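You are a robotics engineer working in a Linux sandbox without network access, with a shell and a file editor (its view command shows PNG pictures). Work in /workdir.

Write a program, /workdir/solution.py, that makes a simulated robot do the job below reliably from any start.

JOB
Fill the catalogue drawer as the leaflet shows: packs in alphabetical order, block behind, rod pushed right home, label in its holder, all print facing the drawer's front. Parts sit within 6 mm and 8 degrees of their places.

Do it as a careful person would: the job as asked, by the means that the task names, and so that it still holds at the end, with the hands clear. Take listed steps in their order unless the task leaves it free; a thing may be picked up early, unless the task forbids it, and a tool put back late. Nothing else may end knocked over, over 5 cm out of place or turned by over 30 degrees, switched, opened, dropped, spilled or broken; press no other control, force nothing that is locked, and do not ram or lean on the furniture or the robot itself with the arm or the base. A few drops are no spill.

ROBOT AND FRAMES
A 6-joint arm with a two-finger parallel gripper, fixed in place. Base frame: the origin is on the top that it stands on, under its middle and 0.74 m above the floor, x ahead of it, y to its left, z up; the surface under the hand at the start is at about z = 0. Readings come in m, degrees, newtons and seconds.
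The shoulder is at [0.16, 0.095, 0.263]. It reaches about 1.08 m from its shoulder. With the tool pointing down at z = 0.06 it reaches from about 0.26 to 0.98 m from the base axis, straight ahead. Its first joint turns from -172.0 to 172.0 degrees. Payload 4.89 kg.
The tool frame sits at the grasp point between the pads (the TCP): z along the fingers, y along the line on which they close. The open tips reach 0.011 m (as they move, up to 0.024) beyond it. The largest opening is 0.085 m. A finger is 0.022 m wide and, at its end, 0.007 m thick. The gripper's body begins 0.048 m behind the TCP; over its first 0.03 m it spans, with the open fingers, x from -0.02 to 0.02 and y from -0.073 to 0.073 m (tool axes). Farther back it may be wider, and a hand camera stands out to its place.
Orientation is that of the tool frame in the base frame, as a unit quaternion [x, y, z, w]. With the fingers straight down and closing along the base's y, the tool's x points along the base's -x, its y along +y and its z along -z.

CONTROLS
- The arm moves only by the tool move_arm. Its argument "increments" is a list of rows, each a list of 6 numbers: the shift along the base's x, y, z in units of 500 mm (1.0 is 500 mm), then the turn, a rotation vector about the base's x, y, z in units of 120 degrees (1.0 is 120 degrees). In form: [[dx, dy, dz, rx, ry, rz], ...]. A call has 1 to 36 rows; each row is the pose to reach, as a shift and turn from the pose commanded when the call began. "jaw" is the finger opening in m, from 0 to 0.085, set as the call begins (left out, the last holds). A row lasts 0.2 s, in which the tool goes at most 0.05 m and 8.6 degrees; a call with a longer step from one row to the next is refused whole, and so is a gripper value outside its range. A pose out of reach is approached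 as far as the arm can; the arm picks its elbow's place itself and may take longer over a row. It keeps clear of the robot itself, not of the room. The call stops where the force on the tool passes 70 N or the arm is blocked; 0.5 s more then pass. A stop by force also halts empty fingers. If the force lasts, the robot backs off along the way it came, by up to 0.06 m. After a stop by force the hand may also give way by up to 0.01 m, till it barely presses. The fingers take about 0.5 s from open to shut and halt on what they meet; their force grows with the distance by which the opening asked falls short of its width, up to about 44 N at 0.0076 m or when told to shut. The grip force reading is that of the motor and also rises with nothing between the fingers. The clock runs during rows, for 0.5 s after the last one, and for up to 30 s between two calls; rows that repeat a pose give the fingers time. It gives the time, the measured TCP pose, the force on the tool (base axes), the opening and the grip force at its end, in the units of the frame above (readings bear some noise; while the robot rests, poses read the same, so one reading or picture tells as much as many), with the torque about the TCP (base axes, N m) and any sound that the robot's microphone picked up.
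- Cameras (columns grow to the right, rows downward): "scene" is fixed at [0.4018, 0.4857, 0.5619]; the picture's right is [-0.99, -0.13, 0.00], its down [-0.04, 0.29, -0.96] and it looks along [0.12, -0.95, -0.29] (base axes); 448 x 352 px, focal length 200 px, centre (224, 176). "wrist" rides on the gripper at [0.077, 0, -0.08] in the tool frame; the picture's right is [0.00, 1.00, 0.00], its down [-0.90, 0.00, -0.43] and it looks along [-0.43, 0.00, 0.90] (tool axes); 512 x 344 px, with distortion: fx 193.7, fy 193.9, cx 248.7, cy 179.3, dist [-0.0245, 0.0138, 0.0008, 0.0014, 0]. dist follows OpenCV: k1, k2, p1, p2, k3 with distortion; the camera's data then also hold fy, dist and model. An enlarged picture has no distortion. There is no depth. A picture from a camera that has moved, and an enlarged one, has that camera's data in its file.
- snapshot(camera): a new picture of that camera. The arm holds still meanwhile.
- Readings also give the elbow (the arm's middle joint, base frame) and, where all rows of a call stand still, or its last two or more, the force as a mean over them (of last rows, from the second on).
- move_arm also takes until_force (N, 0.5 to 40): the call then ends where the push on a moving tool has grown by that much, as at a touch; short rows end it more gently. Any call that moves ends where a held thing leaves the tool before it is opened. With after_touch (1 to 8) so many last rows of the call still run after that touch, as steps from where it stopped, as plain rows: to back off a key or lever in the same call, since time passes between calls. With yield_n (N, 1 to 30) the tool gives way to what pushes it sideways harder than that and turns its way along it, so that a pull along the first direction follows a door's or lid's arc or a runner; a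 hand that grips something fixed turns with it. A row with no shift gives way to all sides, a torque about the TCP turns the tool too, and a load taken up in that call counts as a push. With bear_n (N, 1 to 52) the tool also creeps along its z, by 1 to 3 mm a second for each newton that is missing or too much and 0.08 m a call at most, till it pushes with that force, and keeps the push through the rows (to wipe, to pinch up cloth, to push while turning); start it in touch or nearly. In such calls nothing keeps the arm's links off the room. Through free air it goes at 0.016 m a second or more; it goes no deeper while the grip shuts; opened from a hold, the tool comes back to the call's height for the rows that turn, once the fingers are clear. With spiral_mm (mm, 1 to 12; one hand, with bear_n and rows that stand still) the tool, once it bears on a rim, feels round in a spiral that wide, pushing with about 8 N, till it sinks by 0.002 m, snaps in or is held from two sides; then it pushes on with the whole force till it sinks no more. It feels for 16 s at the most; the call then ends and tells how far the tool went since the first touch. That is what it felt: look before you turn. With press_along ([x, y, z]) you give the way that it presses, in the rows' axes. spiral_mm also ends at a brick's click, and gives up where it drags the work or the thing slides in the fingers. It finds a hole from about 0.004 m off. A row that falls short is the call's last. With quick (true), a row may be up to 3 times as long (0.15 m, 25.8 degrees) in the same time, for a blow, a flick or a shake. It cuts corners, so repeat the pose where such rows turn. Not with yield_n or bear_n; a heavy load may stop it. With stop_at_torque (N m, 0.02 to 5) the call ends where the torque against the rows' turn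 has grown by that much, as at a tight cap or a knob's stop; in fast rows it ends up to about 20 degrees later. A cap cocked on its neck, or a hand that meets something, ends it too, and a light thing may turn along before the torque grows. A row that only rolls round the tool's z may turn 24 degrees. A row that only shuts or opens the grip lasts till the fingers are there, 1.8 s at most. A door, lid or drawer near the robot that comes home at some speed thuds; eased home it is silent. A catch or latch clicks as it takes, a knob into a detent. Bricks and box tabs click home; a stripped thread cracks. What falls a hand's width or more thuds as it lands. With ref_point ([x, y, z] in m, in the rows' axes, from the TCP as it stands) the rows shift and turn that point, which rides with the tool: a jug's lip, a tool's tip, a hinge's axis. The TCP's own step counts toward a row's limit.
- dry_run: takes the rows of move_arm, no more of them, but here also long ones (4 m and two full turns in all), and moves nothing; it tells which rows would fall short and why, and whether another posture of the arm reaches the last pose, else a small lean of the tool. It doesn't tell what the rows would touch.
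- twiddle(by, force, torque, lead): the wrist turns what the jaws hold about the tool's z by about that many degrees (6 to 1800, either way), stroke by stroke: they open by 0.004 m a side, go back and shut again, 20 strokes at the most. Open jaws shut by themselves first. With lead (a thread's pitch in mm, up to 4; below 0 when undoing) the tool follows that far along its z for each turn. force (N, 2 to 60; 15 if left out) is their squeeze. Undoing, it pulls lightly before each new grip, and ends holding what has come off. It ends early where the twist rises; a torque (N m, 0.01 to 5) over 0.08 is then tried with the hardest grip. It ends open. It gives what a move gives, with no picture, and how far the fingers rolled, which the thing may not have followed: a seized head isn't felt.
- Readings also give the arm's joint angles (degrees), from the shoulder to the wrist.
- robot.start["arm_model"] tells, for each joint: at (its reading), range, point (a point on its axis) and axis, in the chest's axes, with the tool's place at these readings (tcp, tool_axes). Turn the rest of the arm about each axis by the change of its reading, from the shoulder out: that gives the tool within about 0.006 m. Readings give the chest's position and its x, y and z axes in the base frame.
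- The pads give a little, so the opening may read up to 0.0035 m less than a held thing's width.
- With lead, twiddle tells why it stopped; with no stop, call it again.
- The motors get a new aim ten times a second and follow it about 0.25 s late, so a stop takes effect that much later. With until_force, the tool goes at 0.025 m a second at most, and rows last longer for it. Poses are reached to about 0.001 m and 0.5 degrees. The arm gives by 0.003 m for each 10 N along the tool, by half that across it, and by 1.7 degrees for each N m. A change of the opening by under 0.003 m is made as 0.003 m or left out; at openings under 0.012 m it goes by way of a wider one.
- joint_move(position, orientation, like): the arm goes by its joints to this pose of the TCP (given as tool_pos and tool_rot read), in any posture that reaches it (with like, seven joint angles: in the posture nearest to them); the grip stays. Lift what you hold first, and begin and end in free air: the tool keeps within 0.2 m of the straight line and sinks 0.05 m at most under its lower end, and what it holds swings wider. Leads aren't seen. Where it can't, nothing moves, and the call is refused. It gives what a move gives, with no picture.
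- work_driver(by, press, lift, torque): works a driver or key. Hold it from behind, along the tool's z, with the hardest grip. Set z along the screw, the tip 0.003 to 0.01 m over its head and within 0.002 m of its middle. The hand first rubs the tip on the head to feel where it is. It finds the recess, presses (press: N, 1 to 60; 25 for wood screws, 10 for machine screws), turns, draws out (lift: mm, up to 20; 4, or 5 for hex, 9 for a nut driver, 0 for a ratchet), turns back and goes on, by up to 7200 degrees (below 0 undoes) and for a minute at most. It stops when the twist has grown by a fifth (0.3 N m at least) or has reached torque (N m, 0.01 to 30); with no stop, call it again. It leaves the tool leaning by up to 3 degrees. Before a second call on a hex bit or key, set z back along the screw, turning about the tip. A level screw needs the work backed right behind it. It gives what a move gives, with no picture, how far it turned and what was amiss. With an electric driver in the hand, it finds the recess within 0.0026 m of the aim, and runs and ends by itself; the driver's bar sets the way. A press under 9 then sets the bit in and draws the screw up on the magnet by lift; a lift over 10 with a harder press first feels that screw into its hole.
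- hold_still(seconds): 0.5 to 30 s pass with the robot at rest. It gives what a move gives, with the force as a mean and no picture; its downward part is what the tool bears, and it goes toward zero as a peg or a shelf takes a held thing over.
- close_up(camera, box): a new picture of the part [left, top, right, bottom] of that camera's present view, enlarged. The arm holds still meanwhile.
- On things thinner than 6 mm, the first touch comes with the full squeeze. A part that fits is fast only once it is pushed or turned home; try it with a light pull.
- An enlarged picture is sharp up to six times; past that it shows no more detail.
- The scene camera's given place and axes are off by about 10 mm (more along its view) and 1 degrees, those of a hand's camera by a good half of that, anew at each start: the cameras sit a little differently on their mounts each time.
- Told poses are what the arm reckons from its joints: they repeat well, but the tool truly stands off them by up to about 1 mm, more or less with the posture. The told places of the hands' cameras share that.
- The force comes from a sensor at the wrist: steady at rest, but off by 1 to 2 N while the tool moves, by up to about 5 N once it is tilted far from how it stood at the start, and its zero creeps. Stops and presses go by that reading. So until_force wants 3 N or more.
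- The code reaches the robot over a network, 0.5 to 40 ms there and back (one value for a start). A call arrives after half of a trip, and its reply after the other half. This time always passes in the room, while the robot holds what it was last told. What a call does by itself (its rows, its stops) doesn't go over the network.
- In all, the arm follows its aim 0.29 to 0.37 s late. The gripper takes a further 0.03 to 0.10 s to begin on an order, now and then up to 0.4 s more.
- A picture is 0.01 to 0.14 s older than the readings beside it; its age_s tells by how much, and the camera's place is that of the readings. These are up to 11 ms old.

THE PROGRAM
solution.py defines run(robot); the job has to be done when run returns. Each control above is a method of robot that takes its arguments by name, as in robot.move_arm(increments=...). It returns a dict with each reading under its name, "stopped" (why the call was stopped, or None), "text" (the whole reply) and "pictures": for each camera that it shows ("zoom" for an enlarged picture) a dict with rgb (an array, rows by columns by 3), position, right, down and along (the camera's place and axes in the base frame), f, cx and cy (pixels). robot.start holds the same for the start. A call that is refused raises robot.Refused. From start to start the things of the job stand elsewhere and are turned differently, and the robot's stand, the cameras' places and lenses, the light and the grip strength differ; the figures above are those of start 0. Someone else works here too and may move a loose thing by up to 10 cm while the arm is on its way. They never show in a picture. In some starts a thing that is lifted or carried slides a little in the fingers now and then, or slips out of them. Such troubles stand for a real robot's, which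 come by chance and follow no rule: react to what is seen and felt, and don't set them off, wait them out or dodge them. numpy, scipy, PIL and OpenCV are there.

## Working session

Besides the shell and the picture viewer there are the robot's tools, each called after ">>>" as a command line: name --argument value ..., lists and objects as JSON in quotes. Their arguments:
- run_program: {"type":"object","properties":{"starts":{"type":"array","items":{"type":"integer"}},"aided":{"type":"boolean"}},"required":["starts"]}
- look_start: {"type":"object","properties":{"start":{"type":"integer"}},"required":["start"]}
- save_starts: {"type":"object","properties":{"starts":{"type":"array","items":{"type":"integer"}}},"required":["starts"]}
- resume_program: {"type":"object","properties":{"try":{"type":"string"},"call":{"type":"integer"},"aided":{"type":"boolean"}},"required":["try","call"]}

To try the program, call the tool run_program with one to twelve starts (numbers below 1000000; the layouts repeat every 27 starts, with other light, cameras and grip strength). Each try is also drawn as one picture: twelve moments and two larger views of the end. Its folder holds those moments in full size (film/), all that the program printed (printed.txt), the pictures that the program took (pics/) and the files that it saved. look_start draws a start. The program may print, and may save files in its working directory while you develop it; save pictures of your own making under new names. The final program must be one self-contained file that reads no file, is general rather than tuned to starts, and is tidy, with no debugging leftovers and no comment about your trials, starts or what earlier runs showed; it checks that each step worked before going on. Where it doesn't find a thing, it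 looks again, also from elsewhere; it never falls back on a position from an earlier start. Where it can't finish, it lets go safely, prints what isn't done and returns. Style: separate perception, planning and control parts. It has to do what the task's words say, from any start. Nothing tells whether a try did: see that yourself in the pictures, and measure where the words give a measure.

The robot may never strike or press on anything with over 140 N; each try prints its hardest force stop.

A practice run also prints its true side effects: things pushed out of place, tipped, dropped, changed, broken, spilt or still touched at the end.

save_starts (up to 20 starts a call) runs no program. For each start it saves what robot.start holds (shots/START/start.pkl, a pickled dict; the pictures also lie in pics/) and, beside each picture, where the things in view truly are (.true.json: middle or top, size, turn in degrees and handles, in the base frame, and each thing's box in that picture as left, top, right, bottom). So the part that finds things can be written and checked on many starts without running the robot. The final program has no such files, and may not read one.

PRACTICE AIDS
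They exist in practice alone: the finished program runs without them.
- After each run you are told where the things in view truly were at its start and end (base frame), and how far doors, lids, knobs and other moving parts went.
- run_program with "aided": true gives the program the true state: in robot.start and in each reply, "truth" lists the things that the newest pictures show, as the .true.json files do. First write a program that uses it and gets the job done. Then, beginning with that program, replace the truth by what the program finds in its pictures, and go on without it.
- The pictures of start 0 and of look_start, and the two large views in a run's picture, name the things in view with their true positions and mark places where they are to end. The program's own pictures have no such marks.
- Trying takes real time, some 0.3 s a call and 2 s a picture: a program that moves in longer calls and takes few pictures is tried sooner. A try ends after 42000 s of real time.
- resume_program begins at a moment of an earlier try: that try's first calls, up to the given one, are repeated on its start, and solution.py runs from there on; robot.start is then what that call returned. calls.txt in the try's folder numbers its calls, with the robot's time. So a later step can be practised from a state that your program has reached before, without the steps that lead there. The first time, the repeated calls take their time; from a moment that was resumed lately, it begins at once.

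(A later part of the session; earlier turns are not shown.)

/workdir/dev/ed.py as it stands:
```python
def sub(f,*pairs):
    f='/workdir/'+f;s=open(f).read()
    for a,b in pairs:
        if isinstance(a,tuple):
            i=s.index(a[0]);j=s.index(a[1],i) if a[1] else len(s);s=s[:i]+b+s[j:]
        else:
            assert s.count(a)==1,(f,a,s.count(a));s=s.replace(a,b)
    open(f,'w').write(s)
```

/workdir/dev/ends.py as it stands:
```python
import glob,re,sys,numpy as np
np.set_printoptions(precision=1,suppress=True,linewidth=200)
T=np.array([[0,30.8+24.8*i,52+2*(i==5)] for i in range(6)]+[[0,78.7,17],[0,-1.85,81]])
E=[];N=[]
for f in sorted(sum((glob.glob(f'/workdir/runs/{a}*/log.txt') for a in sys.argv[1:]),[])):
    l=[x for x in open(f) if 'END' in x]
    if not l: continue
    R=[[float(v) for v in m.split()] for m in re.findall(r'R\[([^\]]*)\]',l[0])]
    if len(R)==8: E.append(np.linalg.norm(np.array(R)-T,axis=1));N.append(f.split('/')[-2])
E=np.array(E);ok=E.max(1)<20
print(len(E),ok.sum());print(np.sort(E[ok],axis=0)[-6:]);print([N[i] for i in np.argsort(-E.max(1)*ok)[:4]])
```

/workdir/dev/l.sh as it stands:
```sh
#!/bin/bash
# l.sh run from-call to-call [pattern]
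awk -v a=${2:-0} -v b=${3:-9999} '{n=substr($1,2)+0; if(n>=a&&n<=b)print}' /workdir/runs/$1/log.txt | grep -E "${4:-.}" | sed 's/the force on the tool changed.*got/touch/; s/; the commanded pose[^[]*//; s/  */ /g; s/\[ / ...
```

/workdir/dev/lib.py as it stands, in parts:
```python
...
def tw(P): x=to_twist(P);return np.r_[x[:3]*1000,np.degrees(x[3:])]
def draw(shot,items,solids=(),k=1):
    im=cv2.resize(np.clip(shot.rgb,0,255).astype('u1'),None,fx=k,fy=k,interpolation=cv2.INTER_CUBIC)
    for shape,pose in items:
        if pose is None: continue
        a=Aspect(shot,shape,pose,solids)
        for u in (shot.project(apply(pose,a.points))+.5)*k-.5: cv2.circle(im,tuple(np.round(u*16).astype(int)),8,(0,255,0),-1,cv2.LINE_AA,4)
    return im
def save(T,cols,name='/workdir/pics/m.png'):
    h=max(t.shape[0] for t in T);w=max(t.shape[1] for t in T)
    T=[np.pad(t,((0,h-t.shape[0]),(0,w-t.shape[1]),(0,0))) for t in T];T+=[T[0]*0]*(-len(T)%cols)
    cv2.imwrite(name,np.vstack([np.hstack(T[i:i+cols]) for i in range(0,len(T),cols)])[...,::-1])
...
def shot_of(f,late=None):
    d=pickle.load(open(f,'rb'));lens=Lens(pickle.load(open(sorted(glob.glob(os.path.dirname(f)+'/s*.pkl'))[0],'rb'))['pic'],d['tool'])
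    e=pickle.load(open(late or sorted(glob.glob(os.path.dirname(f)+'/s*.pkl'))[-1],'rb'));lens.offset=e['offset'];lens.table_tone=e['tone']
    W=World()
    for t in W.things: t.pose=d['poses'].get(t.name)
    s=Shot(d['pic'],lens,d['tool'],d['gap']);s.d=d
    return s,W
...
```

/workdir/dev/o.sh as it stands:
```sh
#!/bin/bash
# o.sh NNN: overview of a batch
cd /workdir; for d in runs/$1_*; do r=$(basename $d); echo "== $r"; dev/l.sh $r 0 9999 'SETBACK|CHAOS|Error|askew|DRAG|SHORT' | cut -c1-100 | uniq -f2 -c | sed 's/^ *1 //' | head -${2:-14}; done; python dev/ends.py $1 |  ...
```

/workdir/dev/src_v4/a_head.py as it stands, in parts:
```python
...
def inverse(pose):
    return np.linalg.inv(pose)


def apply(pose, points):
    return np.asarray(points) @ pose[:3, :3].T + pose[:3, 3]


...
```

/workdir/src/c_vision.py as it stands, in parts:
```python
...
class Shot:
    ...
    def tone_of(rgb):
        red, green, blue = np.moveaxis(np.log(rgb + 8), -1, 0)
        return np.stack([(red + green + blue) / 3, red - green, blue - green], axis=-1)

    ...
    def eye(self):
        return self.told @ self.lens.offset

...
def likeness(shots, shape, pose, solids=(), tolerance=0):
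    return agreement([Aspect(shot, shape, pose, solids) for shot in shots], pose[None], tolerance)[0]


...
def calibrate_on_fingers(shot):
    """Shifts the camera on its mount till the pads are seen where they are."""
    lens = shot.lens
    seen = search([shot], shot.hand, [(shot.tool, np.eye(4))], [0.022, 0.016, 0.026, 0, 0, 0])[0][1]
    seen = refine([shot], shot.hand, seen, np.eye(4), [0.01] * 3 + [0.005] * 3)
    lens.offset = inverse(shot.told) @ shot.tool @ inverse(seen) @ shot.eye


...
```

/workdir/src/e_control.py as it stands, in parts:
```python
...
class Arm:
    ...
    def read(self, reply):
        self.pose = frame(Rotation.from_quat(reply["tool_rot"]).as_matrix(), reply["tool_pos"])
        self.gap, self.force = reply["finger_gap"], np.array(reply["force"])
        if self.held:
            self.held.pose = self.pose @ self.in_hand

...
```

>>> run_program --starts '[199,207,208,209,210,211,212,213]' --aided true

```text
start 199: the program ran to its end; ended at 908 s after 330 calls; force stops 0; side effects: none; picture: runs/075_start199/film.png
truly, at the start (base frame, m): oak catalogue drawer middle [0.218, 0.546, 0.048], turned 54.0 degrees; red card pack middle [0.363, 0.322, 0.046], turned -34.0 degrees; yellow card pack middle [0.056, 0.863, 0.046], turned -71.0 degrees; green card pack middle [0.343, 0.743, 0.046], turned -57.0 degrees; blue card pack middle [0.045, 0.695, 0.046], turned -82.0 degrees; purple card pack middle [0.207, 0.952, 0.046], turned 156.0 degrees; follower block middle [0.149, 0.782, 0.048], turned -115.0 degrees; brass card rod middle [0.135, 0.22, 0.02], turned 7.0 degrees; drawer label middle [0.394, 0.226, 0.022], turned -110.0 degrees; catalogue leaflet middle [0.518, 0.605, 0.133], turned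 -88.0 degrees; slotted label stand middle [0.394, 0.226, 0.007], turned -110.0 degrees
truly, at the end (base frame, m): oak catalogue drawer middle [0.218, 0.546, 0.048], turned 54.0 degrees; red card pack middle [0.256, 0.517, 0.052], turned 54.0 degrees; yellow card pack middle [0.236, 0.533, 0.052], turned 54.0 degrees; green card pack middle [0.216, 0.548, 0.052], turned 54.0 degrees; blue card pack middle [0.197, 0.562, 0.052], turned 54.0 degrees; purple card pack middle [0.175, 0.576, 0.052], turned 54.0 degrees; follower block middle [0.156, 0.59, 0.054], turned 54.0 degrees; brass card rod middle [0.135, 0.22, 0.02], turned 7.0 degrees; drawer label middle [0.394, 0.226, 0.022], turned -110.0 degrees; rod rest middle [0.135, 0.22, 0.012], turned -83.0 degrees; catalogue leaflet middle [0.518, 0.605, 0.133], turned -88.0 degrees; slotted label stand middle [0.394, 0.226, 0.007], turned -110.0 degrees
Gave up because there is no room to work at the drawer. Not done: starting the rod, threading the rod, pushing the rod home, closing up the packs, fitting the label, putting the drawer back, the last check.

start 207: the program ran to its end; ended at 672 s after 232 calls; force stops 0; side effects: none; picture: runs/075_start207/film.png
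truly, at the start (base frame, m): oak catalogue drawer middle [0.251, 0.446, 0.048], turned -24.0 degrees; red card pack middle [0.433, 0.291, 0.046], turned 86.0 degrees; yellow card pack middle [0.091, 0.767, 0.046], turned -94.0 degrees; green card pack middle [0.378, 0.703, 0.046], turned -106.0 degrees; blue card pack middle [0.192, 0.661, 0.046], turned -85.0 degrees; purple card pack middle [0.374, 0.92, 0.046], turned -91.0 degrees; follower block middle [0.266, 0.666, 0.048], turned -74.0 degrees; brass card rod middle [0.166, 0.217, 0.02], turned -37.0 degrees; drawer label middle [0.405, 0.102, 0.022], turned -113.0 degrees; catalogue leaflet middle [0.585, 0.592, 0.133], turned -96.0 degrees; slotted label stand middle [0.405, 0.102, 0.007], turned -113.0 degrees
truly, at the end (base frame, m): oak catalogue drawer middle [0.251, 0.446, 0.048], turned -24.0 degrees; red card pack middle [0.231, 0.404, 0.052], turned -24.0 degrees; yellow card pack middle [0.243, 0.426, 0.052], turned -24.0 degrees; green card pack middle [0.253, 0.448, 0.052], turned -24.0 degrees; blue card pack middle [0.263, 0.47, 0.052], turned -24.0 degrees; purple card pack middle [0.272, 0.493, 0.052], turned -24.0 degrees; follower block middle [0.282, 0.517, 0.054], turned 155.0 degrees; brass card rod middle [0.166, 0.217, 0.02], turned -37.0 degrees; drawer label middle [0.405, 0.102, 0.022], turned -113.0 degrees; catalogue leaflet middle [0.585, 0.592, 0.133], turned -96.0 degrees; rod rest middle [0.166, 0.217, 0.012], turned -127.0 degrees; slotted label stand middle [0.405, 0.102, 0.007], turned -113.0 degrees
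Gave up because there is no room to work at the drawer. Not done: starting the rod, threading the rod, pushing the rod home, closing up the packs, fitting the label, putting the drawer back, the last check.

start 208: the program ran to its end; ended at 1167 s after 500 calls; force stops 0; side effects: none; picture: runs/075_start208/film.png
truly, at the start (base frame, m): oak catalogue drawer middle [0.553, -0.212, 0.048], turned -25.0 degrees; red card pack middle [0.304, -0.304, 0.046], turned 177.0 degrees; yellow card pack middle [0.913, -0.105, 0.046], turned 163.0 degrees; green card pack middle [0.758, -0.42, 0.046], turned -48.0 degrees; blue card pack middle [0.816, -0.228, 0.046], turned 169.0 degrees; purple card pack middle [0.906, -0.444, 0.046], turned 12.0 degrees; follower block middle [0.786, -0.307, 0.048], turned -180.0 degrees; brass card rod middle [0.275, -0.077, 0.02], turned -53.0 degrees; drawer label middle [0.188, -0.38, 0.022], turned -165.0 degrees; rod rest middle [0.274, -0.078, 0.012], turned -143.0 degrees
truly, at the end (base frame, m): oak catalogue drawer middle [0.553, -0.212, 0.048], turned -25.0 degrees; red card pack middle [0.533, -0.255, 0.052], turned -25.0 degrees; yellow card pack middle [0.543, -0.233, 0.052], turned -25.0 degrees; green card pack middle [0.553, -0.211, 0.052], turned -25.0 degrees; blue card pack middle [0.564, -0.187, 0.052], turned -25.0 degrees; purple card pack middle [0.574, -0.164, 0.052], turned -25.0 degrees; follower block middle [0.585, -0.142, 0.054], turned -25.0 degrees; brass card rod middle [0.275, -0.077, 0.02], turned -53.0 degrees; drawer label middle [0.188, -0.38, 0.022], turned -165.0 degrees; catalogue leaflet middle [0.458, -0.575, 0.133], turned -174.0 degrees; rod rest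 middle [0.274, -0.078, 0.012], turned -143.0 degrees
Gave up because there is no room to work at the drawer. Not done: starting the rod, threading the rod, pushing the rod home, closing up the packs, fitting the label, putting the drawer back, the last check.

start 209: the program ran to its end; ended at 690 s after 237 calls; force stops 0; side effects: none; picture: runs/075_start209/film.png
truly, at the start (base frame, m): oak catalogue drawer middle [0.482, -0.339, 0.048], turned -137.0 degrees; red card pack middle [0.263, -0.457, 0.046], turned 176.0 degrees; yellow card pack middle [0.866, -0.099, 0.046], turned 4.0 degrees; green card pack middle [0.794, -0.431, 0.046], turned 177.0 degrees; blue card pack middle [0.757, -0.231, 0.046], turned -141.0 degrees; purple card pack middle [0.959, -0.327, 0.046], turned 72.0 degrees; follower block middle [0.782, -0.326, 0.048], turned 173.0 degrees; brass card rod middle [0.248, -0.146, 0.02], turned -104.0 degrees; drawer label middle [0.173, -0.288, 0.022], turned -175.0 degrees; catalogue leaflet middle [0.468, -0.618, 0.133], turned 176.0 degrees
truly, at the end (base frame, m): oak catalogue drawer middle [0.481, -0.338, 0.048], turned -137.0 degrees; red card pack middle [0.449, -0.304, 0.052], turned -137.0 degrees; yellow card pack middle [0.466, -0.321, 0.052], turned -137.0 degrees; green card pack middle [0.481, -0.339, 0.052], turned -137.0 degrees; blue card pack middle [0.498, -0.357, 0.052], turned -137.0 degrees; purple card pack middle [0.517, -0.376, 0.052], turned -137.0 degrees; follower block middle [0.533, -0.395, 0.054], turned -137.0 degrees; brass card rod middle [0.248, -0.146, 0.02], turned -104.0 degrees; drawer label middle [0.173, -0.288, 0.022], turned -175.0 degrees; catalogue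 leaflet middle [0.468, -0.618, 0.133], turned 176.0 degrees; rod rest middle [0.248, -0.145, 0.012], turned 166.0 degrees
Gave up because there is no room to work at the drawer. Not done: starting the rod, threading the rod, pushing the rod home, closing up the packs, fitting the label, putting the drawer back, the last check.

start 210: the program ran to its end; ended at 336 s after 256 calls; force stops 0; side effects: none; picture: runs/075_start210/film.png
truly, at the start (base frame, m): oak catalogue drawer middle [0.559, -0.244, 0.048], turned -32.0 degrees; red card pack middle [0.232, -0.483, 0.046], turned -168.0 degrees; yellow card pack middle [0.863, -0.209, 0.046], turned -154.0 degrees; green card pack middle [0.789, -0.383, 0.046], turned 176.0 degrees; blue card pack middle [0.737, -0.131, 0.046], turned -58.0 degrees; purple card pack middle [0.929, -0.386, 0.046], turned 154.0 degrees; follower block middle [0.801, -0.297, 0.048], turned 178.0 degrees; brass card rod middle [0.236, -0.271, 0.005], turned -115.0 degrees; drawer label middle [0.157, -0.4, 0.022], turned -177.0 degrees
truly, at the end (base frame, m): oak catalogue drawer middle [0.559, -0.244, 0.048], turned -32.0 degrees; red card pack middle [0.232, -0.483, 0.046], turned -168.0 degrees; yellow card pack middle [0.863, -0.209, 0.046], turned -154.0 degrees; green card pack middle [0.789, -0.383, 0.046], turned 176.0 degrees; blue card pack middle [0.737, -0.131, 0.046], turned -58.0 degrees; purple card pack middle [0.929, -0.386, 0.046], turned 154.0 degrees; follower block middle [0.801, -0.297, 0.048], turned 178.0 degrees; brass card rod middle [0.236, -0.271, 0.005], turned -115.0 degrees; drawer label middle [0.157, -0.4, 0.022], turned -177.0 degrees; rod rest middle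 [0.25, -0.18, 0.012], turned 180.0 degrees
Gave up because the drawer did not stay in its place while it was looked at. Not done: calibrating the camera, looking at the parts, filing the red pack, filing the yellow pack, filing the green pack, filing the blue pack, filing the purple pack, filing the block, starting the rod, threading the rod, pushing the rod home, closing up the packs, fitting the label, putting the drawer back, the last check.

start 211: the program ran to its end; ended at 699 s after 239 calls; force stops 0; side effects: none; picture: runs/075_start211/film.png
truly, at the start (base frame, m): oak catalogue drawer middle [0.533, -0.251, 0.048], turned -101.0 degrees; red card pack middle [0.282, -0.506, 0.046], turned 106.0 degrees; yellow card pack middle [0.906, -0.178, 0.046], turned -140.0 degrees; green card pack middle [0.81, -0.372, 0.046], turned 166.0 degrees; blue card pack middle [0.738, -0.135, 0.046], turned -1.0 degrees; purple card pack middle [0.98, -0.369, 0.046], turned 19.0 degrees; follower block middle [0.689, -0.436, 0.048], turned 1.0 degrees; brass card rod middle [0.306, -0.312, 0.02], turned -78.0 degrees; drawer label middle [0.112, -0.301, 0.022], turned 176.0 degrees; rod rest middle [0.306, -0.312, 0.012], turned -168.0 degrees
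truly, at the end (base frame, m): oak catalogue drawer middle [0.533, -0.251, 0.048], turned -101.0 degrees; red card pack middle [0.486, -0.242, 0.052], turned -101.0 degrees; yellow card pack middle [0.51, -0.247, 0.052], turned -101.0 degrees; green card pack middle [0.535, -0.251, 0.052], turned -101.0 degrees; blue card pack middle [0.559, -0.255, 0.052], turned -101.0 degrees; purple card pack middle [0.582, -0.262, 0.052], turned -101.0 degrees; follower block middle [0.608, -0.265, 0.054], turned -101.0 degrees; brass card rod middle [0.306, -0.312, 0.02], turned -78.0 degrees; drawer label middle [0.112, -0.301, 0.022], turned 176.0 degrees; rod rest middle [0.306, -0.312, 0.012], turned -168.0 degrees; catalogue leaflet middle [0.542, -0.602, 0.133], turned -179.0 degrees
Gave up because there is no room to work at the drawer. Not done: starting the rod, threading the rod, pushing the rod home, closing up the packs, fitting the label, putting the drawer back, the last check.

start 212: the program ran to its end; ended at 844 s after 300 calls; force stops 0; side effects: none; picture: runs/075_start212/film.png
truly, at the start (base frame, m): oak catalogue drawer middle [0.271, 0.243, 0.048], turned -8.0 degrees; red card pack middle [0.459, -0.042, 0.046], turned -167.0 degrees; yellow card pack middle [0.153, 0.657, 0.046], turned -81.0 degrees; green card pack middle [0.431, 0.454, 0.046], turned -86.0 degrees; blue card pack middle [0.232, 0.491, 0.046], turned -89.0 degrees; purple card pack middle [0.318, 0.645, 0.046], turned -79.0 degrees; follower block middle [0.358, 0.444, 0.048], turned -61.0 degrees; brass card rod middle [0.261, -0.025, 0.02], turned -9.0 degrees; catalogue leaflet middle [0.579, 0.316, 0.133], turned -93.0 degrees
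truly, at the end (base frame, m): oak catalogue drawer middle [0.271, 0.243, 0.048], turned -8.0 degrees; red card pack middle [0.264, 0.197, 0.052], turned -8.0 degrees; yellow card pack middle [0.268, 0.221, 0.052], turned -8.0 degrees; green card pack middle [0.271, 0.246, 0.052], turned -8.0 degrees; blue card pack middle [0.275, 0.27, 0.052], turned -8.0 degrees; purple card pack middle [0.279, 0.295, 0.052], turned -8.0 degrees; follower block middle [0.282, 0.319, 0.054], turned -8.0 degrees; catalogue leaflet middle [0.579, 0.316, 0.133], turned -93.0 degrees
Gave up because there is no room to work at the drawer. Not done: starting the rod, threading the rod, pushing the rod home, closing up the packs, fitting the label, putting the drawer back, the last check.

start 213: the program ran to its end; ended at 693 s after 237 calls; force stops 0; side effects: none; picture: runs/075_start213/film.png
truly, at the start (base frame, m): oak catalogue drawer middle [0.223, 0.496, 0.048], turned 118.0 degrees; red card pack middle [0.292, 0.285, 0.046], turned -64.0 degrees; yellow card pack middle [0.125, 0.869, 0.046], turned -57.0 degrees; green card pack middle [0.395, 0.622, 0.046], turned -77.0 degrees; blue card pack middle [0.178, 0.739, 0.046], turned 151.0 degrees; purple card pack middle [0.256, 0.939, 0.046], turned -110.0 degrees; follower block middle [0.287, 0.731, 0.048], turned -71.0 degrees; brass card rod middle [0.041, 0.21, 0.02], turned 35.0 degrees; drawer label middle [0.417, 0.13, 0.022], turned -61.0 degrees; catalogue leaflet middle [0.558, 0.487, 0.133], turned -95.0 degrees; slotted label stand middle [0.417, 0.13, 0.007], turned -61.0 degrees
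truly, at the end (base frame, m): oak catalogue drawer middle [0.223, 0.496, 0.048], turned 118.0 degrees; red card pack middle [0.265, 0.519, 0.052], turned 118.0 degrees; yellow card pack middle [0.244, 0.506, 0.052], turned 118.0 degrees; green card pack middle [0.221, 0.496, 0.052], turned 118.0 degrees; blue card pack middle [0.199, 0.485, 0.052], turned 118.0 degrees; purple card pack middle [0.177, 0.473, 0.052], turned 118.0 degrees; follower block middle [0.156, 0.461, 0.054], turned 118.0 degrees; brass card rod middle [0.041, 0.21, 0.02], turned 35.0 degrees; rod rest middle [0.041, 0.21, 0.012], turned -55.0 degrees; catalogue leaflet middle [0.558, 0.487, 0.133], turned -95.0 degrees
Gave up because there is no room to work at the drawer. Not done: starting the rod, threading the rod, pushing the rod home, closing up the packs, fitting the label, putting the drawer back, the last check.
```

```bash
cd /workdir && sed -n 376,545p src/d_plan.py; sed -n 334,372p src/c_vision.py
```

```text
class Planner:
    """Chooses views, grips and places that the arm can take."""

    def __init__(self, world, kinematics):
        self.world, self.kinematics = world, kinematics
        self.failed_grasps = []

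    def room(self, gap, held=None, in_hand=None, ignore=()):
        return Room(self.world, self.kinematics, gap, held, in_hand, ignore)

    def travel(self, start, goal):
        """A measure of how far the joints turn."""
        first, second = self.kinematics.joints(start, strict=False), self.kinematics.joints(goal)
        return np.inf if second is None else np.abs(second - first) @ (1, 1, 1, 1, 1, 0.5) / 200

    def lookouts(self, heading):
        """High poses from which the camera overlooks the table in this direction."""
        return [shift(*self.kinematics.shoulder[:2]) @ turn("z", heading) @ shift(out, 0, 0.46)
                @ turn("y", -9) @ turn("z", -90) @ DOWN @ turn("y", 8) for out in (0.46, 0.4, 0.34)]

    def views(self, room, start, mount, target, screens, wanted=UP, distance=0.27, heading=None):
        """Tool poses from which the camera sees the target, those nearest to the wanted side first."""
        options = []
        ways = [unit(wanted), UP] + [(turn("z", round_) @ turn("y", lean))[:3, 2]
                                     for lean in (15, 30, 45) for round_ in range(0, 360, 30)]
        for way, extra in itertools.product(ways, (0, 0.06, 0.14)):
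            eye = target + way * (distance + extra)
            screened = hidden(target[None], eye, screens)[0]
            tipped = from_twist(np.r_[eye, unit(np.cross(UP, way)) * np.arccos(min(way[2], 1))])
            for spin in range(0, 360, 30):
                pose = tipped @ turn("z", spin) @ DOWN @ turn("y", 8) @ frame(position=-mount[:3, 3])
                cost = 6 * np.linalg.norm(way - ways[0]) + 10 * extra + 20 * screened
                cost += self.travel(start, pose) + (0 if heading is None else abs(wrap(spin - heading)) / 30)
                options.append((cost, pose))
        return (pose for _, pose in sorted(options, key=lambda option: option[0])
                if room.lowest(pose) > CRUISE and room.clearance(pose) > 0.02)

    def pick(self, thing, pose, grip):
        """The ways (empty, loaded) out from this grip on the thing at this pose, or None."""
        tool = pose @ grip.approach
        failures = sum(np.all(np.less(apart(tool, failed), (0.015, 20))) for failed in self.failed_grasps)
        if self.kinematics.joints(tool) is None or failures > 1:
            return None
        now, thing.pose = thing.pose, pose
        room, thing.pose = self.room(grip.opening), now
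        empty = room.way_out(tool, height=max(CRUISE, apply(pose, thing.shape.corners)[:, 2].max() + 0.02))
        if empty is None:
            return None
        raised = shift(z=0.012) @ tool
        loaded = self.room(grip.width, thing, inverse(grip.hold)).way_out(raised, -2 * MM)
        return loaded and (empty, [raised, *loaded])

    def can_skim(self, room, start, goal):
        """Whether the hand can go straight from one low pose to the other without tipping its load."""
        level = np.abs(start[2, :3] - goal[2, :3]).max() < 0.05
        return level and self.travel(start, goal) < 0.8 and room.along(start, goal) > 2 * MM

    def delivers(self, thing, grip, course):
        """Whether the thing, held so, can follow its course in the drawer's frame."""
        world = self.world
        poses = [world.drawer.pose @ step @ grip.hold for step in course]
        room = self.room(grip.width, thing, inverse(grip.hold), world.with_(world.drawer))
        return (room.along(*poses) > 0.004 and
                self.room(grip.width, ignore=[thing]).clearance(poses[-1]) > -2 * MM)

    def choose_grip(self, start, thing, pose, grips, serves):
        """The handiest grip that can be taken at this pose and that serves the purpose, or None."""
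        for grip in sorted(grips, key=lambda grip: grip.cost + self.travel(start, pose @ grip.approach)):
            if self.pick(thing, pose, grip) and serves(grip):
                return grip
        return None

    def push(self, thing, courses):
        """Tool poses for the first of these courses that the shut fingers can take, from cruising height on, or None."""
        room = self.room(0, ignore=[thing])
        for course in courses:
            poses = [self.world.drawer.pose @ step for step in course]
            way = room.along(*poses) > -2 * MM and room.way_out(poses[0])
            if way:
                return way[::-1] + poses
        return None

    def can_deliver(self, thing, grips, course):
        return any(self.delivers(thing, grip, course) for grip in plainest(grips, 12) if not grip.roll)

    def detour(self, thing, serving):
        """Grips and a spot that bring the thing a step nearer to being taken with a serving grip, or None."""
        grips, onward = shifting_grips(self.world, thing), serving
        takeable = functools.cache(lambda grip: self.pick(thing, thing.pose, grip))

        def steepest(choice, *poses):
            steep = [grip for grip in choice if all(grip.suits(pose) for pose in poses)]
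            return sorted(steep, key=lambda grip: grip.cost + 8 * max((pose @ grip.hold)[2, 2] for pose in poses))

        for stances in stages(self.world, thing):
            for stance in stances:
                usable = list(itertools.islice(filter(takeable, steepest(grips, thing.pose, stance)), 6))
                next_grips = steepest(onward, stance)[:6]
                for spot in itertools.islice(self.spots(thing, [stance], 0.035), 2500 if usable else 0):
                    fitting = [grip for grip in usable if self.pick(thing, spot, grip)]
                    if fitting and any(self.pick(thing, spot, grip) for grip in next_grips):
                        return fitting, spot
            onward = [grip for grip in grips if any((pose @ grip.hold)[2, 2] < -0.7 for pose in thing.stances + stances)]
        return None

    def drag(self, thing):
        """The shut fingers' way down onto a hemmed-in thing, and the shift that gives it more room; or None."""
        room, outline = self.room(0, ignore=[thing]), apply(shift(z=4 * MM) @ thing.pose, thing.shape.points[::3])

        def crowding(offset):
            gaps = np.array([room.distances(outline + offset * share) for share in np.linspace(0.1, 1, 10)])
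            return np.exp(-gaps[-1] / 0.02).mean() + 100 * np.mean(gaps < -MM)

        offset = min(((self.world.drawer.pose @ turn("z", heading))[:3, 0] * length
                      for heading in range(0, 360, 15) for length in (0.012, 0.024, 0.036)), key=crowding)
        spots = apply(thing.pose, thing.shape.spots)
        for spot in sorted(spots, key=lambda spot: 0.2 * np.linalg.norm(spot - thing.middle) - spot[2])[:12]:
            for heading in (0, 90, 180, 270):
                tool = frame(self.world.drawer.pose[:3, :3], spot) @ turn("z", heading) @ DOWN @ shift(z=-tip_reach(0))
                way = room.along(tool, frame(position=offset) @ tool) > 0 and room.way_out(tool, 0)
                if way:
                    return [*way[::-1], shift(z=-5 * MM) @ tool], offset
        return None

    def can_thread(self):
        rod = self.world.rod
        return (self.can_deliver(rod, knob_grips(), knob_course()) and
                self.can_deliver(rod, rod_grips(), rod_course()) and bool(self.push(rod, push_courses())))

    def slide(self, spot):
        """A grip and the drawer's poses for sliding it over the table to this spot, or None."""
        drawer, group = self.world.drawer, self.world.with_(self.world.drawer)
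        middle = frame(position=drawer.shape.middle)
        poses = [blend(drawer.pose @ middle, spot @ middle, share) @ inverse(middle) for share in np.linspace(0, 1, 16)]
        for grip in sorted(drawer_grips(), key=lambda grip: grip.cost):
            tools = [pose @ grip.hold for pose in poses]
            if self.room(grip.width, drawer, inverse(grip.hold), group).along(*tools) > 4 * MM:
                rolls = [self.kinematics.joints(tool)[5] for tool in tools]
                if np.abs(np.diff(rolls)).max() < 90:
                    return grip, poses
        return None

    def handy_spot(self, is_handy):
        """The nearest spot to which the drawer can be slid and where this test holds."""
        drawer, now = self.world.drawer, self.world.drawer.pose
        for spot in self.spots(drawer, drawer.stances, 0.05):
            self.world.put(drawer, spot)
            handy = is_handy()
            self.world.put(drawer, now)
            if handy and self.slide(spot):
                return spot
        raise Setback("there is no room to work at the drawer", drawer)

    def spots(self, thing, stances, margin):
        """Free poses on the table for the thing, the least move first; all lie where things have been seen."""
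        others = self.room(0, ignore=self.world.with_(thing) if thing is self.world.drawer else [thing])
        centred = [shift(*-apply(stance, thing.shape.middle)[:2]) @ stance for stance in stances]
        outline = thing.shape.points[::1 + len(thing.shape.points) // 120]
        middle, facing = thing.middle[:2], bearing(thing.pose[:3, 0])
        steps = itertools.product(np.arange(-12, 13) * 0.03, np.arange(-12, 13) * 0.03, range(-180, 180, 15))
        for x, y, angle in sorted(steps, key=lambda step: np.hypot(*step[:2]) + abs(step[2]) / 1000):
            place = middle + (x, y)
            for stance in centred if self.world.in_work_area(np.r_[place, 0], 0.02) else ():
                spot = shift(*place) @ turn("z", facing + angle) @ stance
                if others.distances(apply(spot, outline)).min() > margin:
                    yield spot


def plainest(grips, count=4):
    return sorted(grips, key=lambda grip: grip.cost)[:count]
def calibrate_on_thing(fingers, shots, shape, pose, solids):
    """Sets the camera's offset so that a thing is seen at one place on the table from all sides.

    Returns that pose, or None if the shots do not agree on one.
    """
    lens, links, pivot = fingers.lens, [], frame(position=shape.middle)

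    def link(shot, figure, seen, screens, play):
        middle = frame(position=figure.middle)
        seen = refine([shot], figure, seen, middle, [0.004] * 3 + [0.015] * 3, screens)
        weight = evidence(shot, figure, seen, screens, 1.2)[0]
        slack = adjoint(middle) * np.repeat(play, 3)
        links.append((shot, inverse(shot.eye) @ seen, np.linalg.solve(np.eye(6) + weight @ slack @ slack.T, weight)))
        return likeness([shot], figure, seen, screens)

    link(fingers, fingers.hand, fingers.tool, (), (0.2 * MM, 0.01))
    for shot in shots:
        seen = search([shot], shape, [(pose, pivot)], [0.012, 0.012, 0.004, 0, 0, 0.04], solids)[0][1]
        if link(shot, shape, seen, solids, (0.4 * MM, 0.002)) < 0.25:
            return None
    spreads = np.array([0.01] * 3 + [0.012] * 3 + [0.1, 0.1, 0.0005, 0.001, 0.001, 1])
    offset, total = lens.offset, np.r_[to_twist(lens.offset), np.zeros(6)]
    for softness in (1e6, 1e3, 100, 30, 30, 30):
        matrix, vector = np.diag(spreads ** -2), -total / spreads ** 2
        for shot, view, weight in links:
            rate = np.c_[-adjoint(inverse(view)), np.eye(6) * (shot is not fingers)]
            error = to_twist(inverse(shot.tool if shot is fingers else pose) @ shot.told @ offset @ view)
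            weight = weight / (1 + error @ weight @ error / softness)
            matrix, vector = matrix + rate.T @ weight @ rate, vector + rate.T @ weight @ error
        step = np.linalg.solve(matrix, vector)
        offset, pose, total = offset @ from_twist(step[:6]), pose @ from_twist(step[6:]), total + step
    misses = [apply(shot.told @ offset @ view - pose, shape.middle)[:2] for shot, view, _ in links[1:]]
    log('calibration', tw(offset), np.linalg.norm(misses, axis=1) * 1000)  #DEV
    if np.linalg.norm(misses, axis=1).max() > 2.5 * MM:
        return None
    lens.offset = offset
    return pose
```

```bash
cd /workdir && dev/o.sh 075 6 2>&1 | head -50; dev/l.sh 075_start210 0 80 | cut -c1-150; ls runs/075_start210 | head -30 | tr '\n' ' '
```

```text
== 075_start199
[90 151] askew at [410. 280. 50.]
[99 191] askew at [360. 320. 30.]
[162 322] SETBACK the yellow pack slipped out of the fingers
     12 [297 562] SETBACK there is no room to work at the drawer
== 075_start207
     12 [199 327] SETBACK there is no room to work at the drawer
== 075_start208
      2 [106 183] SETBACK the yellow pack slipped out of the fingers
      2 [209 357] SETBACK the yellow pack cannot be reached
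      2 [376 659] SETBACK the purple pack slipped out of the fingers
     12 [467 822] SETBACK there is no room to work at the drawer
== 075_start209
     12 [204 344] SETBACK there is no room to work at the drawer
== 075_start210
     12 [38 62] SETBACK the drawer did not stay in its place while it was looked at
== 075_start211
     12 [206 353] SETBACK there is no room to work at the drawer
== 075_start212
[79 128] SETBACK the red pack slipped out of the fingers
[101 162] askew at [270. 290. 50.]
     12 [267 498] SETBACK there is no room to work at the drawer
== 075_start213
     12 [204 349] SETBACK there is no room to work at the drawer
8 0
[0 0] STEP survey cpu 0
[25 43] accept drawer [0.24] [563.61 -240.18 48.04] -32.8 T[559. -244. 48.] y-32.0 t0
[25 43] STEP calibrate cpu 24
[38 62] calibration [2.85 -4.09 -22.73 -1. -0.18 -0.8 ] [1.88 0.58 0.69 3.85]
[38 62] SETBACK the drawer did not stay in its place while it was looked at
[41 65] accept drawer [0.23] [563.78 -249.2 48.24] -31.9 T[559. -244. 48.] y-32.0 t0
[53 79] SETBACK the drawer did not stay in its place while it was looked at
[56 81] accept drawer [0.25] [546.13 -259.09 48.22] -31.3 T[559. -244. 48.] y-32.0 t0
[69 101] SETBACK the drawer did not stay in its place while it was looked at
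[72 104] REJECT drawer [0.18] [540.36 -238.96 48.2 ] -31.4 T[559. -244. 48.] y-32.0 t0
[78 108] REJECT drawer [0.26 0.17 0.1 ] [546.86 -233.67 47.83] -31.5 T[559. -244. 48.] y-32.0 t0
calls.txt film film.png log.txt pics printed.txt s003.pkl s006.pkl s009.pkl s012.pkl s015.pkl s018.pkl s021.pkl s022.pkl s025.pkl s028.pkl s031.pkl s034.pkl s038.pkl s041.pkl s044.pkl s047.pkl s050.pkl s053.pkl s056.pkl s059.pkl s063.pkl s066.pkl s069.pkl s072.pkl 
```

```bash
cd /workdir && grep -h "calibration" runs/0[4-7]*/log.txt | sed 's/\[ */[/g; s/  */ /g' | awk '{print $4,$5,$6}' | tr -d '[' | python -c "
import sys,numpy as np
a=np.loadtxt(sys.stdin);print(len(a),a.mean(0),a.std(0),a.min(0),a.max(0));print(np.sort(a[:,2]).round())"; sed -n 34,150p src/c_vision.py; grep -n "def hand_shape" -A28 src/b_shapes.py
cat > /tmp/t.py <<'E'
exec(open('/workdir/dev/lib.py').read())
s,W=shot_of('/workdir/runs/075_start210/s022.pkl')
print(tw(s.lens.offset))
a=draw(s,[(s.hand,s.tool)],k=2)
s.lens.offset=np.eye(4)
b=draw(s,[(s.hand,s.tool)],k=2)
save([a,b],1,'/tmp/m.png')
E
python /tmp/t.py
```

```text
99 [-0.86050505  0.39747475 -2.30575758] [3.26933051 3.28929495 9.58426795] [ -8.97  -7.81 -25.34] [ 7.76 11.2  19.13]
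[-25. -25. -25. -25. -25. -24. -23. -19. -19. -15. -14. -14. -14. -14.
 -12. -11. -10. -10.  -9.  -8.  -7.  -7.  -7.  -7.  -7.  -7.  -6.  -6.
  -6.  -6.  -6.  -6.  -6.  -6.  -5.  -5.  -4.  -4.  -4.  -4.  -3.  -3.
  -3.  -3.  -2.  -2.  -2.  -1.  -1.  -1.  -1.  -0.  -0.   0.   1.   1.
   1.   1.   1.   1.   1.   2.   2.   2.   2.   2.   2.   4.   4.   4.
   4.   4.   4.   4.   4.   5.   5.   5.   5.   6.   6.   6.   6.   6.
   6.   6.   6.   6.   7.   7.   7.   7.   8.   9.  10.  16.  18.  19.
  19.]
def hidden(points, eye, solids):
    """Which of the points lie behind one of the boxes, seen from the eye."""
    covered = np.zeros(len(points), bool)
    for pose, boxes in solids:
        back = inverse(pose)
        origin = apply(back, eye)
        rate = 1 / (apply(back, points) - origin + 1e-12)[:, None, :]
        near, far = (boxes[:, 0] + 1e-4 - origin) * rate, (boxes[:, 1] - 1e-4 - origin) * rate
        enter, leave = np.minimum(near, far).max(2), np.maximum(near, far).min(2)
        covered |= (np.maximum(enter, 0) < np.minimum(leave, 1)).any(1)
    return covered


class Lens:
    """The hand camera: its place on the tool, the true offset from that place, its colour cast."""

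    def __init__(self, picture, tool):
        self.f, self.centre = picture["f"], np.array([picture["cx"], picture["cy"]])
        self.size = np.array(picture["rgb"].shape[1::-1])
        self.mounts = [inverse(tool) @ self.told_pose(picture)]
        self.offset = np.eye(4)
        self.table_tone = np.zeros(3)

    @staticmethod
    def told_pose(picture):
        axes = np.array([picture["right"], picture["down"], picture["along"]]).T
        return frame(Rotation.from_matrix(axes).as_matrix(), picture["position"])

    @property
    def mount(self):
        return from_twist(np.mean([to_twist(mount) for mount in self.mounts[-12:]], axis=0)) @ self.offset

    def window(self, tool, points, border=0.012):
        """The part of the camera's view that holds these points, as a box for a close-up."""
        local = apply(inverse(tool @ self.mount), points)
        depth = np.maximum(local[:, 2:], 0.02)
        pixels = local[:, :2] / depth * self.f + self.centre
        low = np.clip((pixels - border * self.f / depth).min(0), 0, self.size)
        high = np.clip((pixels + border * self.f / depth).max(0), 0, self.size)
        half = self.size / 2 * np.clip(((high - low) / self.size).max(), 0.25, 1)
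        middle = np.clip((low + high) / 2, half, self.size - half)
        return [int(round(value)) for value in np.r_[middle - half, middle + half]]

    def learn_table(self, shots):
        """The table is the commonest warm colour in view."""
        tones = np.vstack([shot.tone[::4, ::4].reshape(-1, 3) for shot in shots])
        tones = tones[tones[:, 0] > np.percentile(tones[:, 0], 35)]
        warmth = tones[:, 1] - tones[:, 2]
        self.table_tone = np.median(tones[warmth > np.mean(np.percentile(warmth, [4, 90]))], axis=0)


class Shot:
    """One picture of the hand camera, free of distortion, with the hand's state at that time."""

    def __init__(self, picture, lens, tool, gap):
        self.lens, self.told, self.tool = lens, lens.told_pose(picture), tool
        self.hand = hand_shape(gap)
        self.f, self.centre = picture["f"], np.array([picture["cx"], picture["cy"]]) - 0.5
        rgb = np.asarray(picture["rgb"], np.float32)
        self.size = np.array(rgb.shape[1::-1])
        if picture.get("dist") is not None:
            given = np.array([[self.f, 0, self.centre[0]], [0, picture["fy"], self.centre[1]], [0, 0, 1]])
            square = given.copy()
            square[1, 1] = self.f
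            maps = cv2.initUndistortRectifyMap(given, np.array(picture["dist"], float), None, square,
                                               tuple(self.size.tolist()), cv2.CV_32FC1)
            rgb = cv2.remap(rgb, *maps, cv2.INTER_CUBIC, borderMode=cv2.BORDER_REPLICATE).clip(0)
        self.rgb = cv2.GaussianBlur(rgb, (0, 0), 0.6)
        self.tone = self.tone_of(self.rgb)
        self._distances = self._beliefs = None

    @staticmethod
    def tone_of(rgb):
        red, green, blue = np.moveaxis(np.log(rgb + 8), -1, 0)
        return np.stack([(red + green + blue) / 3, red - green, blue - green], axis=-1)

    @property
    def eye(self):
        return self.told @ self.lens.offset

    def project(self, points):
        local = apply(inverse(self.eye), points)
        return local[..., :2] / np.maximum(local[..., 2:], 1e-3) * self.f + self.centre

    def shows(self, points, solids=()):
        pixels = self.project(points)
        inside = np.all((pixels > 3) & (pixels < self.size - 4), axis=1)
        inside[inside] = ~hidden(points[inside], self.eye[:3, 3], [*solids, (self.tool, self.hand.solids)])
        return inside

    def mask(self, solids):
        """1 where the picture shows neither the hand nor one of the boxes."""
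        free = np.ones(self.size[::-1], np.float32)
        for pose, boxes in [*solids, (self.tool, self.hand.solids)]:
            for box in boxes:
                corners = apply(pose, list(itertools.product(*box.T)))
                corners[:, 2] = corners[:, 2].clip(0)
                if apply(inverse(self.eye), corners)[:, 2].min() > 0.01:
                    cv2.fillConvexPoly(free, cv2.convexHull(np.int32(self.project(corners).round())), 0)
        return cv2.erode(free, np.ones((3, 3)))

    @property
    def distances(self):
        """For each edge direction, how many pixels away the nearest such edge is."""
        if self._distances is None:
            tone = cv2.GaussianBlur(self.tone, (0, 0), 0.7) * np.float32([1, 1.6, 1.3])
            across, down = cv2.Scharr(tone, -1, 1, 0) / 32, cv2.Scharr(tone, -1, 0, 1) / 32
            xx, yy, xy = (across ** 2).sum(2), (down ** 2).sum(2), (across * down).sum(2)
            angle = 0.5 * np.arctan2(cv2.blur(2 * xy, (3, 3)), cv2.blur(xx - yy, (3, 3)))
            strength = np.sqrt(xx + yy)
            grain = cv2.medianBlur(np.clip(strength * 4000, 0, 255).astype(np.uint8), 31) / 4000
            strength = np.minimum(1000 * strength / np.clip(2 * grain, 0.012, 0.035), 30000)
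            edges = cv2.Canny((strength * np.cos(angle)).astype(np.int16), (strength * np.sin(angle)).astype(np.int16),
                              1000, 1900, L2gradient=True) > 0
            turns = np.arange(DIRECTIONS) * np.pi / DIRECTIONS
            self._distances = np.array([
                cv2.distanceTransform(np.uint8(~(edges & (np.abs(np.sin(angle - a)) < 0.3))), cv2.DIST_L2, 3).clip(0, 1000)
206:def hand_shape(gap):
207-    """The gripper in the tool frame, with the edges of its pads."""
208-    shape, half, tip = Shape(1.5), gap / 2 / MM + 0.2, tip_reach(gap) / MM
209-    for side in (-1, 1):
210-        shape.solid((-11, 11), (side * half, side * (half + 6.7)), (tip - 37.5, tip))
211-        shape.solid((-8, 8), (side * (half + 6), side * (half + 15)), (tip - 45, tip - 5))
212-        shape.solid((-20, 20), (side * (half + 2), side * (half + 36)), (-75, tip - 38))
213-        shape.solid((-20, 20), (side * min(half + 2, half / 2 + 4), side * 74), (-90, tip - 55))
214-        shape.line((-11, side * half, tip - 36), (-11, side * half, tip - 4))
215-        shape.line((-8, side * half, tip - 0.2), (8, side * half, tip - 0.2), spacing=0.8)
216-        shape.line((11, side * (half + 1.55), tip - 30), (11, side * (half + 1.55), tip - 4))
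217-        shape.line((11, side * (half + 6.7), tip - 30), (11, side * (half + 6.7), tip - 4))
218-    return shape.solid((-20, 20), (-30, 30), (-90, -57))
219-
220-
221-FLAT = (shift(z=12 * MM) @ turn("x", 90), shift(z=12 * MM) @ turn("x", -90))
222-ON_END = (shift(z=62.5 * MM) @ turn("y", 90), shift(z=62.5 * MM) @ turn("y", -90))
223-FACE_UP, FACE_DOWN = shift(z=MM) @ turn("x", -90), shift(z=MM) @ turn("x", 90)
224-ALL_SLANTS = tuple(turn("x", lean) @ turn("z", spin) for lean in range(0, 181, 18) for spin in
225-                   np.linspace(0, 360, max(1, 4 * round(5 * np.sin(np.radians(lean)))), endpoint=False))
226-
227-
228-def half_turns(height):
229-    return tuple(about(shift(z=height / 2), turn(axis, 180)) for axis in "xyz")
230-
231-
232-class Thing:
233-    """A named thing, and where it was last seen.
234-
[  4.08  -5.35 -26.85   0.02   0.09   0.23]
```

View /tmp/m.png

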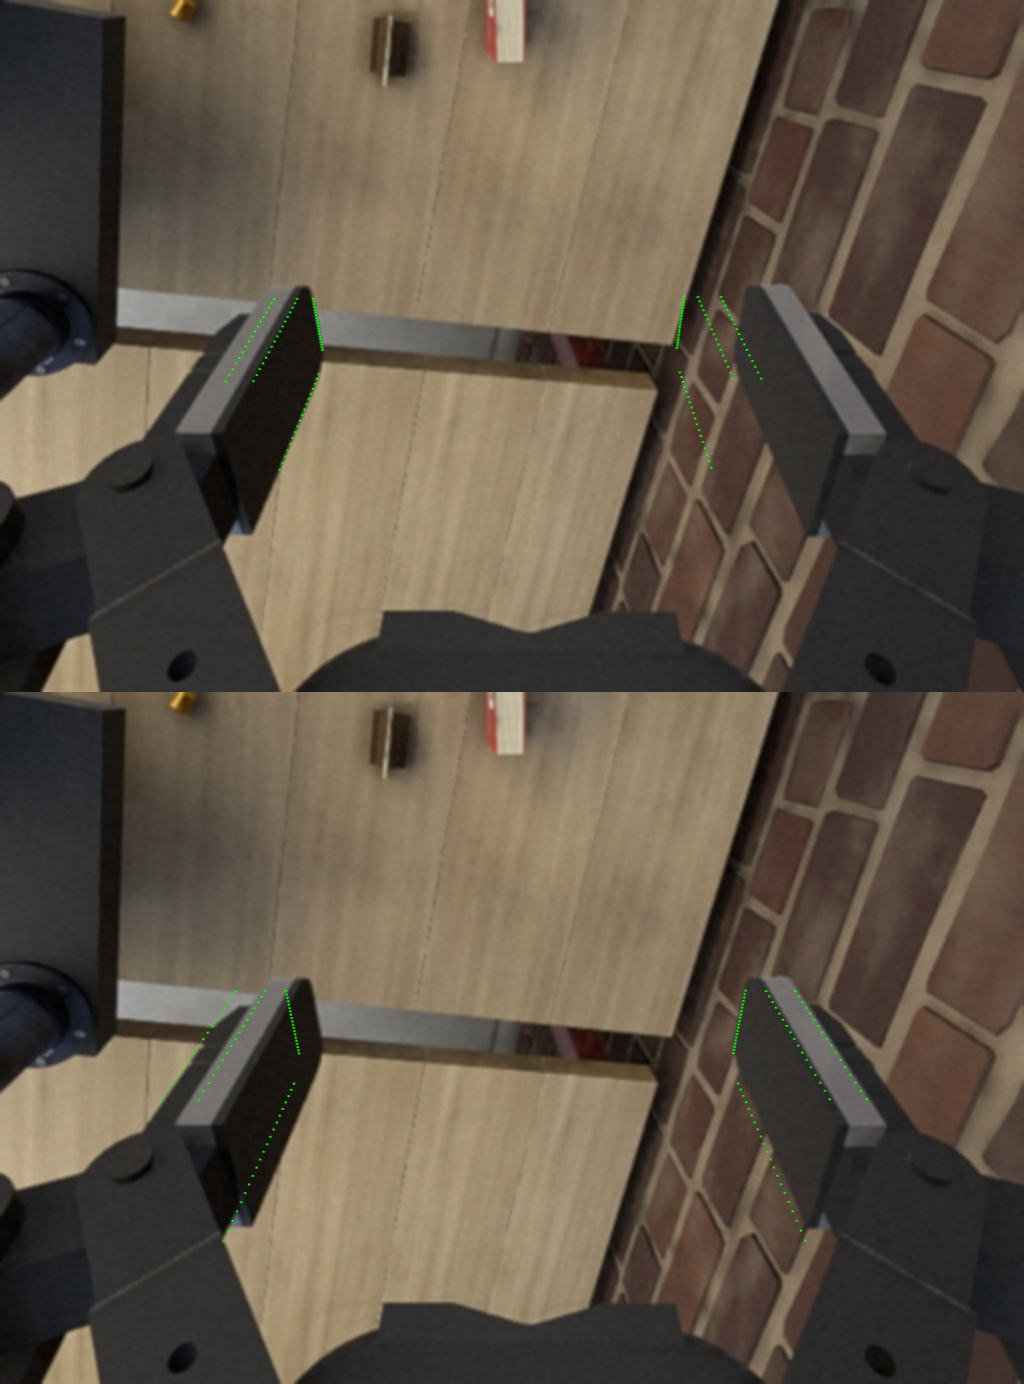

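```bash
cd /workdir && cat > dev/t_fing2.py <<'E'
exec(open('/workdir/dev/lib.py').read())
R=[]
for run in sorted(glob.glob('/workdir/runs/06[4569]_*')+glob.glob('/workdir/runs/07[45]_*')):
    fs=sorted(glob.glob(run+'/s*.pkl'))[:8]
    S=[shot_of(f)[0] for f in fs];final=S[0].lens.offset.copy()
    wide=[s for s in S if s.d['pic'].get('dist') is not None];zoom=S[-1]
    if len(wide)!=7: continue
    res=[]
    for how in (np.mean,np.median,None):
        b=copy.copy(wide[-1] if how else zoom)
        if how: b.rgb=how([s.rgb for s in wide],axis=0);b.tone=b.tone_of(b.rgb)
        b.lens.offset=np.eye(4);calibrate_on_fingers(b)
        # error at the fingertips, in mm
        p=apply(inverse(b.told@final),b.tool[:3,3])
        res.append(np.r_[(apply(b.lens.offset,p)-apply(final,p))*1000,likeness([b],b.hand,b.tool)])
    R.append(res)
    if np.abs(np.array(res)[:,:3]).max()>1.5: print(run[-12:],np.array(res).ravel())
R=np.array(R);print(len(R));print(np.median(R,0));print(np.median(np.abs(R-np.median(R,0)),0)*1.48);print(R[:,:,3].min(0))
E
time python dev/t_fing2.py
```

```text
064_start181 [-1.83 -1.81 -5.4   0.25 -1.82 -1.58 -5.48  0.25 -0.05 -0.17 -0.25  0.5 ]
069_start200 [-0.15  0.18 -0.47  0.46  0.53 -0.27 -2.46  0.29 -0.09  0.11 -0.62  0.47]
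074_start205 [ 2.05 -1.73 -6.36  0.31  2.61 -2.5  -8.51  0.22  0.78 -0.58 -2.94  0.24]
074_start206 [ 0.82  0.18  1.6   0.45  0.82  0.19  1.49  0.48 -0.41 -1.16 -2.4   0.2 ]
075_start210 [-6.7   5.73 20.49  0.48 -6.69  5.74 20.46  0.49  0.    0.    0.    0.25]
48
[[-0.01 -0.13  0.04  0.51]
 [ 0.   -0.13 -0.01  0.51]
 [-0.   -0.14 -0.14  0.53]]
[[0.21 0.25 0.15 0.04]
 [0.19 0.2  0.2  0.04]
 [0.13 0.17 0.13 0.04]]
[0.25 0.22 0.2 ]
real	0m33.518s
user	0m33.612s
sys	0m0.842s
```

```bash
cd /workdir && python - <<'E'
exec(open('/workdir/dev/ed.py').read())
sub('src/c_vision.py',("""[0.022, 0.016, 0.026, 0, 0, 0])[0][1]""","""[0.022, 0.016, 0.028, 0, 0, 0], steps=20)[0][1]"""))
E
time python dev/t_fing2.py
```

```text
064_start170 [ 1.79 -1.68 -5.7   0.27  2.18 -0.28 -7.38  0.26  0.08  0.09 -0.67  0.5 ]
065_start184 [-0.01 -0.11  0.12  0.55 -0.6   0.23  1.94  0.33 -0.01 -0.05 -0.06  0.53]
069_start200 [-0.16  0.16 -0.4   0.46  2.53 -1.36 -8.22  0.29 -0.09  0.11 -0.62  0.47]
074_start205 [-0.41  0.11  1.1   0.47  1.56 -1.33 -5.18  0.24  0.77 -0.57 -2.92  0.24]
074_start206 [ 0.83  0.18  1.62  0.45  0.82  0.19  1.49  0.48 -1.27 -2.02 -4.95  0.23]
075_start210 [-6.7   5.73 20.49  0.48 -4.17  4.3  12.63  0.32 -6.55  5.78 20.28  0.52]
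48
[[-0.02 -0.13  0.05  0.51]
 [-0.   -0.15  0.    0.51]
 [-0.01 -0.12 -0.14  0.53]]
[[0.21 0.25 0.18 0.04]
 [0.22 0.21 0.21 0.04]
 [0.13 0.16 0.13 0.03]]
[0.27 0.24 0.23]
real	0m55.091s
user	0m55.204s
sys	0m0.840s
```

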